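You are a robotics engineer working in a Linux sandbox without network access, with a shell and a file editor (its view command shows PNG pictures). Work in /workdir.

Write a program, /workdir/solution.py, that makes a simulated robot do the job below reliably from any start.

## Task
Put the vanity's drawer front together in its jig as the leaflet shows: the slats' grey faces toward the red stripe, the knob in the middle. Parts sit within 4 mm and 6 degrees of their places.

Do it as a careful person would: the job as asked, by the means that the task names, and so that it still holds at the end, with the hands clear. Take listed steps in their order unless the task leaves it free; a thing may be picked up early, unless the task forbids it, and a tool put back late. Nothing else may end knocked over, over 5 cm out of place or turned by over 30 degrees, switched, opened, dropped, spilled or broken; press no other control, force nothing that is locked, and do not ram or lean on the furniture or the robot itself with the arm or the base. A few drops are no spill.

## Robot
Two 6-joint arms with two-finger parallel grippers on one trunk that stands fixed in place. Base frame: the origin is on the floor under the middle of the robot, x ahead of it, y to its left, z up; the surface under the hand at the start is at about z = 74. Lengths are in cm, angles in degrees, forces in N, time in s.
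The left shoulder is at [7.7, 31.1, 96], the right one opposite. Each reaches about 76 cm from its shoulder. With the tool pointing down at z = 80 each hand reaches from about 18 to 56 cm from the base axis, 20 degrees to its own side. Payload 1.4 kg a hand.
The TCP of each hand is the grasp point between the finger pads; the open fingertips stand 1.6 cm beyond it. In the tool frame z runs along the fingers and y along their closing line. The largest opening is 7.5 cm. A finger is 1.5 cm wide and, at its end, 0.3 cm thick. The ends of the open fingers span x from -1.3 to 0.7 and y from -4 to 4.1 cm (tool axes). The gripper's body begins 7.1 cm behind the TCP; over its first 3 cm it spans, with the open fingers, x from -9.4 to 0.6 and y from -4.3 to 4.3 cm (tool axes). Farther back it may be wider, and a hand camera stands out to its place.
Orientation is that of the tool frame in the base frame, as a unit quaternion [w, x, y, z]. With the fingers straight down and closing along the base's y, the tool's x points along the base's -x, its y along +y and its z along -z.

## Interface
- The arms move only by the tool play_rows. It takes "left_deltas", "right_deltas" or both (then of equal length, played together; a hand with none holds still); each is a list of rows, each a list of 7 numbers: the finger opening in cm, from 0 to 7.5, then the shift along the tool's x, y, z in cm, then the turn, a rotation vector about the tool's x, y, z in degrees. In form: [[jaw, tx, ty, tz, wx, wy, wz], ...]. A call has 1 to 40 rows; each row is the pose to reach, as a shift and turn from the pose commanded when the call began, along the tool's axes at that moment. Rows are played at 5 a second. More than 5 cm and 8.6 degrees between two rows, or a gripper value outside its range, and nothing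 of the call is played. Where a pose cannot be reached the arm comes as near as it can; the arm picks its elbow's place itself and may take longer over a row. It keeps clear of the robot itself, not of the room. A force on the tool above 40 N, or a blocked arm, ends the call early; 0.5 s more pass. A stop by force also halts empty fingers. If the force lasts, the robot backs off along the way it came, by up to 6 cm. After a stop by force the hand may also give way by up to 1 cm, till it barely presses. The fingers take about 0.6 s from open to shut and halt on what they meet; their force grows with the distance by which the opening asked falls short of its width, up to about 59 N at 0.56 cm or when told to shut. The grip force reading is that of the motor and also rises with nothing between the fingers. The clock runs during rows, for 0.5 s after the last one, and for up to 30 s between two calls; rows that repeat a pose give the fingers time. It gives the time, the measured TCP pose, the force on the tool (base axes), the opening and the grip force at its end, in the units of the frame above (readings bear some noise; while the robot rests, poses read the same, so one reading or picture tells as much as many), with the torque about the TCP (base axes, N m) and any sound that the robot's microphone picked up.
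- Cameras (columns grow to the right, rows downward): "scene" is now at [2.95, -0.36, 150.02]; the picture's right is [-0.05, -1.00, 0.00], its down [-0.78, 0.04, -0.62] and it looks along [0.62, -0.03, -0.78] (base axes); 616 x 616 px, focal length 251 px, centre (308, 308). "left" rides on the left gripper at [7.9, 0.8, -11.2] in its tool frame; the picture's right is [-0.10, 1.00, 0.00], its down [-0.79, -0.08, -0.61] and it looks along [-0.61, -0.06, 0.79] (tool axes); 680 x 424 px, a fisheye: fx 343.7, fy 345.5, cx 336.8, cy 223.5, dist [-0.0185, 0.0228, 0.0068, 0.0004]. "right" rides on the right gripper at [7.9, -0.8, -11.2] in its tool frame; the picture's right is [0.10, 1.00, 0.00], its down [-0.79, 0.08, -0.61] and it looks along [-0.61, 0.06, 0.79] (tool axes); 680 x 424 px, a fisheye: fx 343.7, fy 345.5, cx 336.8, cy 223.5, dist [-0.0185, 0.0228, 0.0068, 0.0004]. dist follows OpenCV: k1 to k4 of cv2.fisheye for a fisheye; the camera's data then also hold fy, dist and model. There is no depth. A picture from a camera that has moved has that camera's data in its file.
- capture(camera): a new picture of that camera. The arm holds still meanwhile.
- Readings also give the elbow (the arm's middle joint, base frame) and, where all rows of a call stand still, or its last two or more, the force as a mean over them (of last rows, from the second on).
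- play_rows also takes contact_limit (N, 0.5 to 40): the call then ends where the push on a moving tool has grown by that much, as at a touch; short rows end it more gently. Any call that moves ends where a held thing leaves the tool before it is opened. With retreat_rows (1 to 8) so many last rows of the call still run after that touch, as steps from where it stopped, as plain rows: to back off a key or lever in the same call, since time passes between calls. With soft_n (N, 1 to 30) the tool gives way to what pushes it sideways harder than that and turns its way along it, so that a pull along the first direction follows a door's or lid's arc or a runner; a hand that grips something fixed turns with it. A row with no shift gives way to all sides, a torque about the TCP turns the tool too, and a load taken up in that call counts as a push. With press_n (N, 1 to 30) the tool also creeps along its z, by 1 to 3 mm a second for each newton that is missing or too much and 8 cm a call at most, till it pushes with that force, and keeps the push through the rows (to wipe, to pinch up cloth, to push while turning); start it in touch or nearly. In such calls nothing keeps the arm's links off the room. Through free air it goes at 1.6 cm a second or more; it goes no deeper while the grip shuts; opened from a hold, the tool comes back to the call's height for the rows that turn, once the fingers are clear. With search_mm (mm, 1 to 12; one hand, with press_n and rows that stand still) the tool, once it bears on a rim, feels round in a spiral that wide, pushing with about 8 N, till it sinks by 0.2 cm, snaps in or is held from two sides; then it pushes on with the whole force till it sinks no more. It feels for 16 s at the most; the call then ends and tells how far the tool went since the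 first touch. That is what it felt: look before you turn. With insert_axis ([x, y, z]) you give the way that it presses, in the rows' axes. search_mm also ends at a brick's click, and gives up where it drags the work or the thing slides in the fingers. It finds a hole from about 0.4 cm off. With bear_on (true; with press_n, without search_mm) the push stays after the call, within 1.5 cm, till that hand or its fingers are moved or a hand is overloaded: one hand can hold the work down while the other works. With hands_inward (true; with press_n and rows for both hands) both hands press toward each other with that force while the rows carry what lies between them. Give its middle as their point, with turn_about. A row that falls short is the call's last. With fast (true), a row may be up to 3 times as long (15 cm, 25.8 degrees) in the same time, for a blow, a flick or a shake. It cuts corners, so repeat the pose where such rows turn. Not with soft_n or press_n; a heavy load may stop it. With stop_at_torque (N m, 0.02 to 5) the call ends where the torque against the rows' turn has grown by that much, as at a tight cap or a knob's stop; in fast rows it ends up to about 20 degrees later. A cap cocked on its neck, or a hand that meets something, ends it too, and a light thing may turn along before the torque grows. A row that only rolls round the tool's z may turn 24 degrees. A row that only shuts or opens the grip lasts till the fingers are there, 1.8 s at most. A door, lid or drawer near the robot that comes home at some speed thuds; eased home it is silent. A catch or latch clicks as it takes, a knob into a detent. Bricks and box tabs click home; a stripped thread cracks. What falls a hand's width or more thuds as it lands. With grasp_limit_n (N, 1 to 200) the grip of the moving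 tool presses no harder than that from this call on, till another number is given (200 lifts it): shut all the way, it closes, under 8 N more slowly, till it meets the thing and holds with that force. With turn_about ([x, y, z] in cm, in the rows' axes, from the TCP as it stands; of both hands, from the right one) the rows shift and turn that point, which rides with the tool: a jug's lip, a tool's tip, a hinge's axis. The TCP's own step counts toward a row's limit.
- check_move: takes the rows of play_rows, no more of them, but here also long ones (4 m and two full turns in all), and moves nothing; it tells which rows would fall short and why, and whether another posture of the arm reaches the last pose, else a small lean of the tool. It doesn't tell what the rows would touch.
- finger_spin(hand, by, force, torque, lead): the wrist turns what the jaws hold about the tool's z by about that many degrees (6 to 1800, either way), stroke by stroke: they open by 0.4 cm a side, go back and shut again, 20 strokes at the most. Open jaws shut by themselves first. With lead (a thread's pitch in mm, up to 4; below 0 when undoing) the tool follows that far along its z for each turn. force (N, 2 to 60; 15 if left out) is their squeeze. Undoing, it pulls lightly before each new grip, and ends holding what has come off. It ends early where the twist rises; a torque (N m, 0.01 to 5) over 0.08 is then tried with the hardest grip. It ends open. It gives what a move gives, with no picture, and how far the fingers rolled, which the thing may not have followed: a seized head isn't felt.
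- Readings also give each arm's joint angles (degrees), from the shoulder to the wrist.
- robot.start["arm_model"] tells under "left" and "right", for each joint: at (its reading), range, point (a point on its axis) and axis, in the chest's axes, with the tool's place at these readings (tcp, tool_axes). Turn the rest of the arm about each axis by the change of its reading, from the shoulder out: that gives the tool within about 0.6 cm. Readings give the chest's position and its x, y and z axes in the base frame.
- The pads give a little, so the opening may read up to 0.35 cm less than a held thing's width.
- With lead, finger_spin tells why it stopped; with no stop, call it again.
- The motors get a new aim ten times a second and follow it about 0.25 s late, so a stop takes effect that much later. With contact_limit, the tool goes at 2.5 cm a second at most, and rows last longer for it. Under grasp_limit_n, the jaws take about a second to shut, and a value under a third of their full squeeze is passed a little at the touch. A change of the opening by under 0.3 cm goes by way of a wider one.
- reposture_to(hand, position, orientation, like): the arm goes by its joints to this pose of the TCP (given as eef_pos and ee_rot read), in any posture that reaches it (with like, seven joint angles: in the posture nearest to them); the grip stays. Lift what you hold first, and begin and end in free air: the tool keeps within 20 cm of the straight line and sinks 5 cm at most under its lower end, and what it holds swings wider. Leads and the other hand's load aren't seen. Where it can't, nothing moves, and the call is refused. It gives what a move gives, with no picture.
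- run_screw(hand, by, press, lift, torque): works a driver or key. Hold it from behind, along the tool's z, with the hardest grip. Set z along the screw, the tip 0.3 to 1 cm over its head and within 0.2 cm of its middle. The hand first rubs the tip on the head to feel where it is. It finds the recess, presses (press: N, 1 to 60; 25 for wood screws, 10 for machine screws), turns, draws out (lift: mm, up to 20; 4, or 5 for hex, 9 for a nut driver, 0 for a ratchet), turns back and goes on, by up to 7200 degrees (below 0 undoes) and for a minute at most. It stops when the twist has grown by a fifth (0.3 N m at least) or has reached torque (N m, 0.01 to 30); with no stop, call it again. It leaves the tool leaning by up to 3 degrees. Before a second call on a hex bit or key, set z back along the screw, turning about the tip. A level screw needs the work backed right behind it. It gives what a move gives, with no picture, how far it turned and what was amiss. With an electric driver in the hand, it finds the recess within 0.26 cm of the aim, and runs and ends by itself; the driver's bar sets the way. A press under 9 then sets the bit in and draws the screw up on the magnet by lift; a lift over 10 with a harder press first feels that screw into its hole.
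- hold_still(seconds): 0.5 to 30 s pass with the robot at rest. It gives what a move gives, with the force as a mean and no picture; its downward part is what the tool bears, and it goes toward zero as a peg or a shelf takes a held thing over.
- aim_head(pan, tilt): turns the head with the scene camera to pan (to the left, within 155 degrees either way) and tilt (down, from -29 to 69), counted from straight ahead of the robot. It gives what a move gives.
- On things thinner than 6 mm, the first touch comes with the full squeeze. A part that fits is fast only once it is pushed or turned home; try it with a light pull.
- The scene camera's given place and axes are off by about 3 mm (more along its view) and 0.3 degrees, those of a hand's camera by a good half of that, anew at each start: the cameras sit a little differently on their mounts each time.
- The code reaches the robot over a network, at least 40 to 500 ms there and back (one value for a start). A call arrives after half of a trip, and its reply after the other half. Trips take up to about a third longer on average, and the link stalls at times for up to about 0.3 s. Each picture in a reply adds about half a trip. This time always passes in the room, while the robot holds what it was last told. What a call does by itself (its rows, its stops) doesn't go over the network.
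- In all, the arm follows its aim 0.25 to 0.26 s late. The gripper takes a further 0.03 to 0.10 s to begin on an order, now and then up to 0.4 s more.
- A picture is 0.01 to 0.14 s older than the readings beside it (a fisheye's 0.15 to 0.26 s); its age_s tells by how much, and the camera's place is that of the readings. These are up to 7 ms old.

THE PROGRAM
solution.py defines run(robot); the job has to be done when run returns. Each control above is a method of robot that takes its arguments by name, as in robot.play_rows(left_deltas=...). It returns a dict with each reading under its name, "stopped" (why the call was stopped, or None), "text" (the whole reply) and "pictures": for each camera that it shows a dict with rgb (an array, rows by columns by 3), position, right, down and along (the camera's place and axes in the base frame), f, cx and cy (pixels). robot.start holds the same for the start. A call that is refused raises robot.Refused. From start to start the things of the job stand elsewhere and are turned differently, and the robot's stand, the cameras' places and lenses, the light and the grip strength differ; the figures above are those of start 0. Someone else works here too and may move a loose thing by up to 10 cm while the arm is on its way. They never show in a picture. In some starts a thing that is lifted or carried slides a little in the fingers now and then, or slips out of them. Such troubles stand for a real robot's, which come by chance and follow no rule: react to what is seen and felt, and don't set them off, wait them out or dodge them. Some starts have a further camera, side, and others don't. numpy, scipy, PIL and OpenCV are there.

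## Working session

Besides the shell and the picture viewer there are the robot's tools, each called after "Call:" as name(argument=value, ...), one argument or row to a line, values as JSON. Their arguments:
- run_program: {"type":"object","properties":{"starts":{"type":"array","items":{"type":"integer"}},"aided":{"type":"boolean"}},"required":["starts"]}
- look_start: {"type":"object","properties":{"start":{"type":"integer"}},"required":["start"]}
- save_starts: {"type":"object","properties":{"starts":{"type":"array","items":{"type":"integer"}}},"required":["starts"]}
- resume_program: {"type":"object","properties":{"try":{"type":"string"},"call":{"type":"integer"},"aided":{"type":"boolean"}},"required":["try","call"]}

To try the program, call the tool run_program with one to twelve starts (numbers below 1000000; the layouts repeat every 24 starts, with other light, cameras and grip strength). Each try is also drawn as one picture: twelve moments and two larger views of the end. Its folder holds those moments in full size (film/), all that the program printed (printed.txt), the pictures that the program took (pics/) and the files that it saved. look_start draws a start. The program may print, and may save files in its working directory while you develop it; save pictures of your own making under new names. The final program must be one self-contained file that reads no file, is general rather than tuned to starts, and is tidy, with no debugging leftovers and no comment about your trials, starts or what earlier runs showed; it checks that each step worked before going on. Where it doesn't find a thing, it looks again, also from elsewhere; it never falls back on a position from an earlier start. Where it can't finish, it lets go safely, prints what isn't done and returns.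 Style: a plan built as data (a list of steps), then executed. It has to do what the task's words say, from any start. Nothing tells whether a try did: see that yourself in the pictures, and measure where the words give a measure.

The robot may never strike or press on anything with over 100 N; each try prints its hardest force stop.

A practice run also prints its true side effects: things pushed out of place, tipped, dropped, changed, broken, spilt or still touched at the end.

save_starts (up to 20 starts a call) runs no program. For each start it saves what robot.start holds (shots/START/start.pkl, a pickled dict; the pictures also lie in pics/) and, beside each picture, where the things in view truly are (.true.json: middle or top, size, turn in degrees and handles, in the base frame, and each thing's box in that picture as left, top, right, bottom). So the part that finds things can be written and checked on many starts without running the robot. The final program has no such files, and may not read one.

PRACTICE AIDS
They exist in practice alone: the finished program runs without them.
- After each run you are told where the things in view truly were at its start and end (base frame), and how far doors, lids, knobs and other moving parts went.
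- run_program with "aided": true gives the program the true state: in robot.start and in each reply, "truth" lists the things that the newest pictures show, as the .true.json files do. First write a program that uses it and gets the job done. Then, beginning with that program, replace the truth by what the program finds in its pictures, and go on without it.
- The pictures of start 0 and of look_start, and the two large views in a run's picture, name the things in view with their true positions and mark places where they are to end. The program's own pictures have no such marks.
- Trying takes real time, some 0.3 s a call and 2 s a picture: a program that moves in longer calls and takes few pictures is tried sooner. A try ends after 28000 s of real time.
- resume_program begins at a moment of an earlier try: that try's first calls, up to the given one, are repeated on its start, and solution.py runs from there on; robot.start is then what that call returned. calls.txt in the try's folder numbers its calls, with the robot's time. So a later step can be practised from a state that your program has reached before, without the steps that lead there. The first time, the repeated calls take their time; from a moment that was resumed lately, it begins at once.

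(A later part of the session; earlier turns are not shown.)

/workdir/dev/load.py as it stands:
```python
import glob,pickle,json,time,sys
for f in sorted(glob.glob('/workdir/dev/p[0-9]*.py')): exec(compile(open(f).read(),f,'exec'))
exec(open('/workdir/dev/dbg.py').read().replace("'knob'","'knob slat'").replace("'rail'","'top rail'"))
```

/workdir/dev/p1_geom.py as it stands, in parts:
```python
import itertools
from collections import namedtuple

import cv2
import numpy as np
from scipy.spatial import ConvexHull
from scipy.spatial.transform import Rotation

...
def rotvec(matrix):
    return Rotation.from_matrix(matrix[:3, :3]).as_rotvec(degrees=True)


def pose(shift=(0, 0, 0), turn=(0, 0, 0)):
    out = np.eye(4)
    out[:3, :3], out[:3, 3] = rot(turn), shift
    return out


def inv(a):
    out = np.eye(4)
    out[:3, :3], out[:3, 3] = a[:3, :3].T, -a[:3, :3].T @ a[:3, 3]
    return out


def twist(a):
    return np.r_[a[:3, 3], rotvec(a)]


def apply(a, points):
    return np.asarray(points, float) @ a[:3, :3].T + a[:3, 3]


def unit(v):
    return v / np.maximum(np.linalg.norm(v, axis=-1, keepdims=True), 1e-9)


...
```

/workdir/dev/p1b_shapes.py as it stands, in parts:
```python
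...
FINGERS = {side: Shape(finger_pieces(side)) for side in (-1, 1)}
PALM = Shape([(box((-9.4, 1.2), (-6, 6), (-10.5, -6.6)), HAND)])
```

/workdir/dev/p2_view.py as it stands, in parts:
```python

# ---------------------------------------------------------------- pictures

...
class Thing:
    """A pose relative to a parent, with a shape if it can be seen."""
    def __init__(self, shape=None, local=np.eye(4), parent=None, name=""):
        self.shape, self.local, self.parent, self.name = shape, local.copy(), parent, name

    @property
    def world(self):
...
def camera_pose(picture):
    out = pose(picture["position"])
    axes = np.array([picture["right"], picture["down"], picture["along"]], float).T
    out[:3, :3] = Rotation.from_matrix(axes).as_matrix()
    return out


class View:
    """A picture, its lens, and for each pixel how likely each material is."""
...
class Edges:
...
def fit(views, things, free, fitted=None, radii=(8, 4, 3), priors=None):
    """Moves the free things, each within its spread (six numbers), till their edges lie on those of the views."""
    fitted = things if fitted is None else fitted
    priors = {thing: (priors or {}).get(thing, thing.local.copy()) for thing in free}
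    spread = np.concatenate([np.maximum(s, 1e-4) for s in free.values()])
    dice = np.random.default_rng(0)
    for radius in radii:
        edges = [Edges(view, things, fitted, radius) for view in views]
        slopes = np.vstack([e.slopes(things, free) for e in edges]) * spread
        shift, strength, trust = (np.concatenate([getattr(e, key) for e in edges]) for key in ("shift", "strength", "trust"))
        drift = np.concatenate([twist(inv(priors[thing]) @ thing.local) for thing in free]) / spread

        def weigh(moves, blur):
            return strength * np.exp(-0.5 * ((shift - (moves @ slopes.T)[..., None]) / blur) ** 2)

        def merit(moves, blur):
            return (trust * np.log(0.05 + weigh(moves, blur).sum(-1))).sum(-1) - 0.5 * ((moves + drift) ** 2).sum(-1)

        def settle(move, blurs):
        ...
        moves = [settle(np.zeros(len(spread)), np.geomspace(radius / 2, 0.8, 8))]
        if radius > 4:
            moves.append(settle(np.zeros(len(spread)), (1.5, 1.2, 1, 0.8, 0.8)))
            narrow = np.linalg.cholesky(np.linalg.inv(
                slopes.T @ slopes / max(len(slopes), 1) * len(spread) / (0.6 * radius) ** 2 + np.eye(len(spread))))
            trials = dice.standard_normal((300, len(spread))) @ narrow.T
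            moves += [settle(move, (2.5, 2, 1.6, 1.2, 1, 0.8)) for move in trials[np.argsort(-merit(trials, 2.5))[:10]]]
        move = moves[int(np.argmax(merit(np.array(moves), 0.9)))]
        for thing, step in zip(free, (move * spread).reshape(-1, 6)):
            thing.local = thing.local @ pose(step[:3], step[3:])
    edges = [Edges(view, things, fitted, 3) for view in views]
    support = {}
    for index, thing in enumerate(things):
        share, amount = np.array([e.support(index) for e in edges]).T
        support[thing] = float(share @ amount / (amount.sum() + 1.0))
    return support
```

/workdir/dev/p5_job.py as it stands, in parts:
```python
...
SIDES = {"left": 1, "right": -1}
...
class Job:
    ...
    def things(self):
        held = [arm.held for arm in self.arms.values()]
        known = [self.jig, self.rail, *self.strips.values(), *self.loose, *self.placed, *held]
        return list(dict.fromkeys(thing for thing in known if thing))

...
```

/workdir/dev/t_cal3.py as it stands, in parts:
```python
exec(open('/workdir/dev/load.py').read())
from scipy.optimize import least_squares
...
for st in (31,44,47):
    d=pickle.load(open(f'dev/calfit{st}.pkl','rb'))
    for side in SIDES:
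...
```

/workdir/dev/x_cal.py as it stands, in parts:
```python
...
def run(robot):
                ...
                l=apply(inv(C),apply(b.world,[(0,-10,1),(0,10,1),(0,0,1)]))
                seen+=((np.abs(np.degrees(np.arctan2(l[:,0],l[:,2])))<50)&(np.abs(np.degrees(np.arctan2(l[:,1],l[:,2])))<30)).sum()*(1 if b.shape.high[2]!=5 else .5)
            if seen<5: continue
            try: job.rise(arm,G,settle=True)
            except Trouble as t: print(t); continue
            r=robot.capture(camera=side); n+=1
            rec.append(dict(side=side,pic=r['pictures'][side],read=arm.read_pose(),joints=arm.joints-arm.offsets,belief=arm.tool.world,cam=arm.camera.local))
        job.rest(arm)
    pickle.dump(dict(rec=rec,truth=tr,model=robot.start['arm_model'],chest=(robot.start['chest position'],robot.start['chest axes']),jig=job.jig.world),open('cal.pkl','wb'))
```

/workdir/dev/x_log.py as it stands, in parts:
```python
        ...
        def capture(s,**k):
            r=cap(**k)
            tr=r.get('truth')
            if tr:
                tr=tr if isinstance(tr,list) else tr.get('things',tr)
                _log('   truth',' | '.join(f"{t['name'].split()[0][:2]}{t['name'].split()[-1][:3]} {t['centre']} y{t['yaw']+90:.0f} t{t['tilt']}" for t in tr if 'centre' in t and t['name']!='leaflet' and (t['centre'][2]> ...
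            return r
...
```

```bash
cd /workdir; mkdir -p dev/old1; cp dev/p*.py dev/x_log.py dev/old1/
python3 - <<'EOF'
import re
p='dev/p1_geom.py'; s=open(p).read()
s=s.replace("import itertools\n","import copy\nimport itertools\n").replace("import numpy as np\n","import numpy as np\nfrom scipy.linalg import block_diag\n")
s=s.replace('''def apply(a, points):''','''def untwist(numbers):
    return pose(numbers[:3], numbers[3:])


def shifted(place, by):
    return pose(by) @ place


def apply(a, points):''')
open(p,'w').write(s)
p='dev/p2_view.py'; s=open(p).read()
s=s.replace('''        self.shape, self.local, self.parent, self.name = shape, local.copy(), parent, name
''','''        self.shape, self.local, self.parent, self.name = shape, local.copy(), parent, name
        self.covariance = None
''')
s=s.replace('''    """Moves the free things, each within its spread (six numbers), till their edges lie on those of the views."""''',
'''    """Moves the free things till their edges lie on those of the views; returns how well each thing is borne out.

    Each free thing comes with the spread of its twist: six numbers, or a root of the covariance."""''')
s=s.replace('''    spread = np.concatenate([np.maximum(s, 1e-4) for s in free.values()])
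''','''    spread = block_diag(*[s if np.ndim(s) == 2 else np.diag(np.maximum(s, 1e-4)) for s in free.values()])
''')
s=s.replace("for e in edges]) * spread","for e in edges]) @ spread")
s=s.replace("drift = np.concatenate([twist(inv(priors[thing]) @ thing.local) for thing in free]) / spread","drift = np.linalg.solve(spread, np.concatenate([twist(inv(priors[thing]) @ thing.local) for thing in free]))")
s=s.replace('''        for thing, step in zip(free, (move * spread).reshape(-1, 6)):
            thing.local = thing.local @ pose(step[:3], step[3:])
''','''        for thing, step in zip(free, (spread @ move).reshape(-1, 6)):
            thing.local = thing.local @ untwist(step)
    found = weigh(move, 0.9).sum(1)
    known = slopes.T @ (slopes * (0.15 * trust * found / (found + 0.05))[:, None]) + np.eye(len(spread))
    for thing, rows in zip(free, spread.reshape(len(free), 6, -1)):
        thing.covariance = rows @ np.linalg.solve(known, rows.T)
''')
open(p,'w').write(s)
EOF
cat > dev/p4_arm.py <<'EOF'


# ---------------------------------------------------------------- arms

FULLY_OPEN = 7.5


class Trouble(Exception):
    """A step did not go as it should; the text says what was seen or felt."""


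class Chain:
    """The six joints of an arm."""

    USED = [0, 1, 3, 4, 5, 6]

    def __init__(self, model, chest):
        self.zero, limits = np.array(model["at"])[self.USED], np.array(model["range"])[self.USED]
        self.low, self.high = limits[:, 0] + (6, 6, 24, 4, 4, 4), limits[:, 1] - 4
        self.points = apply(chest, np.array(model["point"])[self.USED])
        self.axes = unit(np.array(model["axis"])[self.USED] @ chest[:3, :3].T)
        self.home = chest @ pose(model["tcp"], rotvec(np.transpose(model["tool_axes"])))

    def adjusted(self, offsets, mount, tool):
        """This chain with offsets in its joints' readings, and with its mount and its tool moved by these twists."""
        other, shoulder = copy.copy(self), pose(self.points[0])
        moved = shoulder @ untwist(mount) @ inv(shoulder)
        other.zero, other.home = self.zero - offsets, moved @ self.home @ untwist(tool)
        other.points, other.axes = apply(moved, self.points), self.axes @ moved[:3, :3].T
        return other

    def forward(self, joints):
        """The tool's pose, and its twist in base axes for one degree of each joint."""
        carried, points, axes = np.eye(4), np.empty((6, 3)), np.empty((6, 3))
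        for index, (point, axis, angle) in enumerate(zip(self.points, self.axes, joints - self.zero)):
            points[index], axes[index] = apply(carried, point), carried[:3, :3] @ axis
            turn = pose(turn=axis * angle)
            turn[:3, 3] = point - turn[:3, :3] @ point
            carried = carried @ turn
        tool = carried @ self.home
        return tool, np.c_[np.radians(np.cross(axes, tool[:3, 3] - points)), axes].T

    def solve(self, goal, joints, slack=0.0):
        """Joint angles near the given ones that put the tool at the goal, or None."""
        scale = np.array([1, 1, 1, 0.35, 0.35, 0.35])
        for _ in range(40):
            tool, slopes = self.forward(joints)
            error = np.r_[goal[:3, 3] - tool[:3, 3], rotvec(goal[:3, :3] @ tool[:3, :3].T)] * scale
            if np.linalg.norm(error) < 0.003:
                return joints
            slopes = slopes * scale[:, None]
            step = np.linalg.solve(slopes.T @ slopes + 2e-4 * np.eye(6), slopes.T @ error)
            joints = np.clip(joints + step * min(1, 20 / np.abs(step).max()), self.low - slack, self.high + slack)
        return None


class Arm:
    """Moves a hand to true poses. A Kalman filter learns from pictures how the arm differs from its model."""

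    # Spreads of the errors: the joints' offsets, then twists of the mount, of the tool, of a remainder
    # that changes with the posture, and of the camera on the hand.
    ERRORS = np.array([[0.6, 0.8, 0.8, 2.2, 1.5, 1.0], [0.9, 0.5, 0.4, 0.25, 0.7, 0.25], [0.2, 0.2, 0.3, 0.25, 0.4, 0.4],
                       [0.07, 0.07, 0.07, 0.16, 0.16, 0.16], [0.14, 0.14, 0.14, 0.15, 0.15, 0.15]])
    REMAINDER = slice(18, 24)
    FADING = np.array([1, -0.88, 0.76, -0.64, 0.52, -0.41, 0.31, -0.22, 0.14, -0.07, 0, 0])
    SHAKE = np.array([0.36, 0.68, -0.65, 0.68, 0.58, 0.5])

    def __init__(self, robot, side):
        self.robot, self.side, self.reply = robot, side, robot.start
        chest = pose(robot.start["chest position"], rotvec(np.transpose(robot.start["chest axes"])))
        self.model = self.chain = Chain(robot.start["arm_model"][side], chest)
        self.command, self.opening, self.sag = self.read_pose(), FULLY_OPEN, np.zeros(6)
        self.errors, self.covariance = np.zeros(self.ERRORS.size), np.diag(self.ERRORS.ravel() ** 2)
        self.lens = inv(self.command) @ camera_pose(robot.start["pictures"][side])
        self.tool, self.held, self.calibrated = Thing(local=self.command), None, False
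        self.camera = Thing(local=self.lens, parent=self.tool)
        self.update(robot.start)
        self.aim = self.joints

    # ------------------------------------------------------------ knowing where the hand is

    def read(self, name):
        return self.reply[f"{self.side}_{name}"]

    def read_pose(self):
        return pose(self.read("eef_pos"), Rotation.from_quat(np.roll(self.read("ee_rot"), -1)).as_rotvec(degrees=True))

    def update(self, reply):
        self.reply = reply
        rough = np.array(self.read("joint angles"))[Chain.USED]
        exact = self.model.solve(self.read_pose(), rough, slack=30)
        self.joints = rough if exact is None else exact
        travel = np.linalg.norm(twist(inv(self.tool.local) @ self.chain.forward(self.joints)[0]) * (1, 1, 1, 0.3, 0.3, 0.3))
        kept = np.ones(self.ERRORS.size)
        kept[self.REMAINDER] = np.exp(-0.15 - travel / 15)
        self.covariance = self.covariance * np.outer(kept, kept) + np.diag((1 - kept ** 2) * self.ERRORS.ravel() ** 2)
        self.believe(self.errors * kept)

    def with_errors(self, errors):
        """The chain, and the camera's pose on the hand, if the errors are these."""
        offsets, mount, tool, remainder, camera = errors.reshape(-1, 6)
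        return self.model.adjusted(offsets, mount, tool + remainder), self.lens @ untwist(camera)

    def believe(self, errors):
        self.errors = errors
        self.chain, self.camera.local = self.with_errors(errors)
        self.tool.local = self.chain.forward(self.joints)[0]

    def slopes(self, measure):
        """How a measure, taken of the tool's pose and the camera's on it, changes with each of the errors."""
        trials = [self.with_errors(self.errors + nudge) for nudge in 0.01 * np.eye(len(self.errors) + 1, len(self.errors))]
        values = np.array([measure(chain.forward(self.joints)[0], camera) for chain, camera in trials])
        return (values[:-1] - values[-1]).T / 0.01

    def sight_slopes(self):
        here = self.chain.forward(self.joints)[0]
        return self.slopes(lambda tool, camera: twist(inv(here) @ tool @ camera @ inv(self.camera.local)))

    def doubt(self):
        """A root of the covariance of the tool's twist, as the camera would find it."""
        slopes = self.sight_slopes()
        return np.linalg.cholesky(slopes @ self.covariance @ slopes.T)

    def learn(self):
        """Takes the tool's pose, as a fit to a picture has left it, into the errors."""
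        slopes = self.sight_slopes()
        prior = slopes @ self.covariance @ slopes.T
        gain = self.covariance @ slopes.T @ np.linalg.inv(prior)
        self.covariance = self.covariance - gain @ (prior - self.tool.covariance) @ gain.T
        self.believe(self.errors + gain @ twist(inv(self.chain.forward(self.joints)[0]) @ self.tool.local))

    def centre_camera(self, point):
        """This point of the held part lies midway between the fingers, which tells how the camera sits on the hand."""
        seen = apply(self.held.local, point)
        slopes = self.slopes(lambda _, camera: apply(camera, seen)[1])
        gain = self.covariance @ slopes / (slopes @ self.covariance @ slopes + 0.08 ** 2)
        self.covariance = self.covariance - np.outer(gain, slopes @ self.covariance)
        self.believe(self.errors - gain * np.clip(apply(self.camera.local, seen)[1], -0.4, 0.4))

    def blinds(self):
        half = max(self.read("width"), 0) / 2
        fingers = [Thing(shape, pose((0, side * half, 0)), self.tool) for side, shape in FINGERS.items()]
        return fingers + [Thing(PALM, parent=self.tool)]

    def view(self):
        return View(self.robot.capture(camera=self.side)["pictures"][self.side], self.camera, self.blinds())

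    # ------------------------------------------------------------ moving

    def aimed(self):
        return self.chain.forward(self.aim)[0]

    def play(self, path, **options):
        """Plays rows of joint angles, cut finer where the steps are long; raises Trouble if a call is stopped."""
        rows = []
        for before, after in zip([self.aim] + path, path):
            step = twist(inv(self.model.forward(before)[0]) @ self.model.forward(after)[0])
            count = int(max(np.linalg.norm(step[:3]) / 4.3, np.linalg.norm(step[3:]) / 7.3)) + 1
            rows += list(np.linspace(before, after, count + 1)[1:])
        for first in range(0, len(rows), 40):
            part = rows[first:first + 40]
            poses = [self.model.forward(joints + self.sag)[0] for joints in part]
            deltas = [[float(self.opening), *map(float, twist(inv(self.command) @ p))] for p in poses]
            try:
                self.update(self.robot.play_rows(**{f"{self.side}_deltas": deltas}, **options))
            except self.robot.Refused as refusal:
                raise Trouble(f"a move of the {self.side} arm was refused: {refusal}") from None
            self.command, self.aim = poses[-1], part[-1]
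            if self.reply["stopped"] or "short by" in self.reply["text"]:
                self.command, self.aim = self.read_pose(), self.joints - self.sag
                raise Trouble(f"the {self.side} arm was stopped: {self.reply['stopped'] or 'it fell short'}")

    def route(self, goals, speed):
        """Joint rows along straight lines through the goals, or by the joints where a line is out of reach."""
        path, joints = [], self.aim
        for goal in goals:
            start, end = self.chain.forward(joints)[0], self.chain.solve(goal, joints)
            if end is None:
                raise Trouble(f"the {self.side} arm does not reach {goal[:3, 3].round()}")
            way = twist(inv(start) @ goal)
            count = int(max(np.linalg.norm(way[:3]) / speed, np.linalg.norm(way[3:]) / (1.6 * speed))) + 1
            shares = np.arange(1, count + 1) / count
            line = [joints]
            for share in 0.6 * shares + 0.2 * (1 - np.cos(np.pi * shares)):
                line.append(self.chain.solve(start @ untwist(way * share), line[-1], slack=2))
                if line[-1] is None:
                    line = list(np.linspace(joints, end, 2 * count + 1))
                    break
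            path, joints = path + line[1:], line[-1]
        return path

    def reaches(self, *goals):
        return all(self.chain.solve(goal, self.aim) is not None for goal in goals)

    def within_reach(self, goal, back):
        """The goal, drawn back in this direction as far as the arm needs it."""
        for length in range(0, 16):
            if self.reaches(shifted(goal, np.multiply(back, length))):
                break
        return shifted(goal, np.multiply(back, length))

    def go(self, *goals, speed=3.2, settle=False):
        """A move through free air. To settle, a fading shake frees the joints of their friction."""
        path = self.route(goals, speed)
        self.play(path + list(path[-1] + np.outer(self.FADING if settle else [0], self.SHAKE)))
        if settle:
            lag = np.clip(self.aim - self.joints, -1.5, 1.5)
            self.sag += lag * (0.3 if np.abs(lag).max() < 0.7 else 0.8)

    def ease(self, *goals, speed=0.3, sway=(0, 0, 0), wag=0, linger=0):
        """A slow move that may touch things. The joints tremble to stay free; the hand may sway, and wag about z."""
        path = self.route(goals, speed)
        path += [path[-1]] * linger
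        swings = np.linalg.solve(self.chain.forward(path[-1])[1], np.transpose([[*sway, 0, 0, 0], [0] * 5 + [wag]]))
        self.play([joints + 1.1 * (-1) ** (len(path) - row) * self.SHAKE + swings @ np.sin(row * np.pi / np.array([3, 4.5]))
                   for row, joints in enumerate(path)] + list(path[-1] + np.outer([0.85, -0.6, 0.4, -0.2, 0], self.SHAKE)))

    def grip(self, opening, **options):
        self.opening = opening
        self.play([self.aim] * 3, **options)

    def hand_for(self, place):
        """The hand's pose that brings the held part to this place."""
        return place @ inv(self.camera.local @ self.held.local)
EOF
cat > dev/t_ekf.py <<'EOF'
exec(open('/workdir/dev/load.py').read())
class R: pass
allerr=[]
for st in (31,44,47):
    d=pickle.load(open(f'dev/calfit{st}.pkl','rb'))
    for side in SIDES:
        rec=[r for r in d['rec'] if r['side']==side and r['sup']>0.8]
        def reply(r):
            q=np.insert(r['joints'],2,0); T=r['read']
            C=T@r['cam']
            return {f'{side}_joint angles':q,f'{side}_eef_pos':T[:3,3],f'{side}_ee_rot':np.roll(Rotation.from_matrix(T[:3,:3]).as_quat(),1),
              'chest position':d['chest'][:3,3],'chest axes':d['chest'][:3,:3].T,'arm_model':d['model'],'pictures':{side:dict(position=C[:3,3],right=C[:3,0],down=C[:3,1],along=C[:3,2])}}
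        rob=R(); rob.start=reply(rec[0]); a=Arm(rob,side); errs=[];zs=[]
        t=time.time()
        for r in rec:
            a.update(reply(r)); L=a.doubt()
            meas=r['true']@r['cam']@inv(a.camera.local)
            e=twist(inv(a.tool.local)@meas); errs.append(e); zs.append(np.linalg.norm(np.linalg.solve(L,e)))
            Rm=np.diag([.03,.03,.03,.08,.08,.08])**2; S=L@L.T; post=np.linalg.inv(np.linalg.inv(S)+np.linalg.inv(Rm))
            a.tool.local=a.tool.local@untwist(post@np.linalg.solve(Rm,e)); a.tool.covariance=post; a.learn()
        errs=np.array(errs)
        print(st,side,'pos',np.linalg.norm(errs[:,:3],axis=1)[:14],'late',np.sqrt((errs[8:]**2).mean(0)),'z',np.array(zs[:6]),np.mean(zs[6:]).round(2),round((time.time()-t)/30,3))
EOF
python3 dev/t_ekf.py
```

```text
31 left pos [0.94 0.18 0.16 0.15 0.04 0.06 0.08 0.02 0.15 0.17 0.05 0.06 0.04 0.03] late [0.06 0.06 0.07 0.14 0.19 0.12] z [1.69 2.04 2.15 1.63 1.18 0.95] 1.74 0.067
31 right pos [0.57 0.43 0.37 0.15 0.09 0.24 0.03 0.1  0.1  0.08 0.09 0.07 0.08 0.18] late [0.07 0.08 0.04 0.16 0.16 0.16] z [1.44 1.63 2.36 2.44 2.02 2.92] 2.02 0.062
44 left pos [0.63 0.19 0.17 0.09 0.16 0.1  0.03 0.11 0.1  0.15 0.04 0.21 0.12 0.11] late [0.07 0.05 0.07 0.11 0.18 0.08] z [0.97 1.46 1.81 1.08 2.39 1.49] 1.79 0.069
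44 right pos [0.36 0.14 0.28 0.05 0.29 0.09 0.08 0.06 0.04 0.07 0.17 0.05 0.08 0.12] late [0.07 0.07 0.06 0.12 0.18 0.08] z [1.85 1.7  1.79 1.26 2.72 1.52] 1.88 0.069
47 left pos [1.97 0.65 0.15 0.28 0.16 0.05 0.19 0.21 0.06 0.06 0.1  0.07 0.06 0.06] late [0.04 0.04 0.04 0.12 0.1  0.12] z [2.06 2.39 2.96 2.87 2.04 0.92] 1.56 0.065
47 right pos [0.58 0.37 0.19 0.09 0.09 0.14 0.12 0.21 0.12 0.18 0.13 0.06 0.04 0.03] late [0.04 0.05 0.07 0.13 0.16 0.15] z [1.44 1.72 1.47 1.24 1.12 1.59] 1.79 0.06
```

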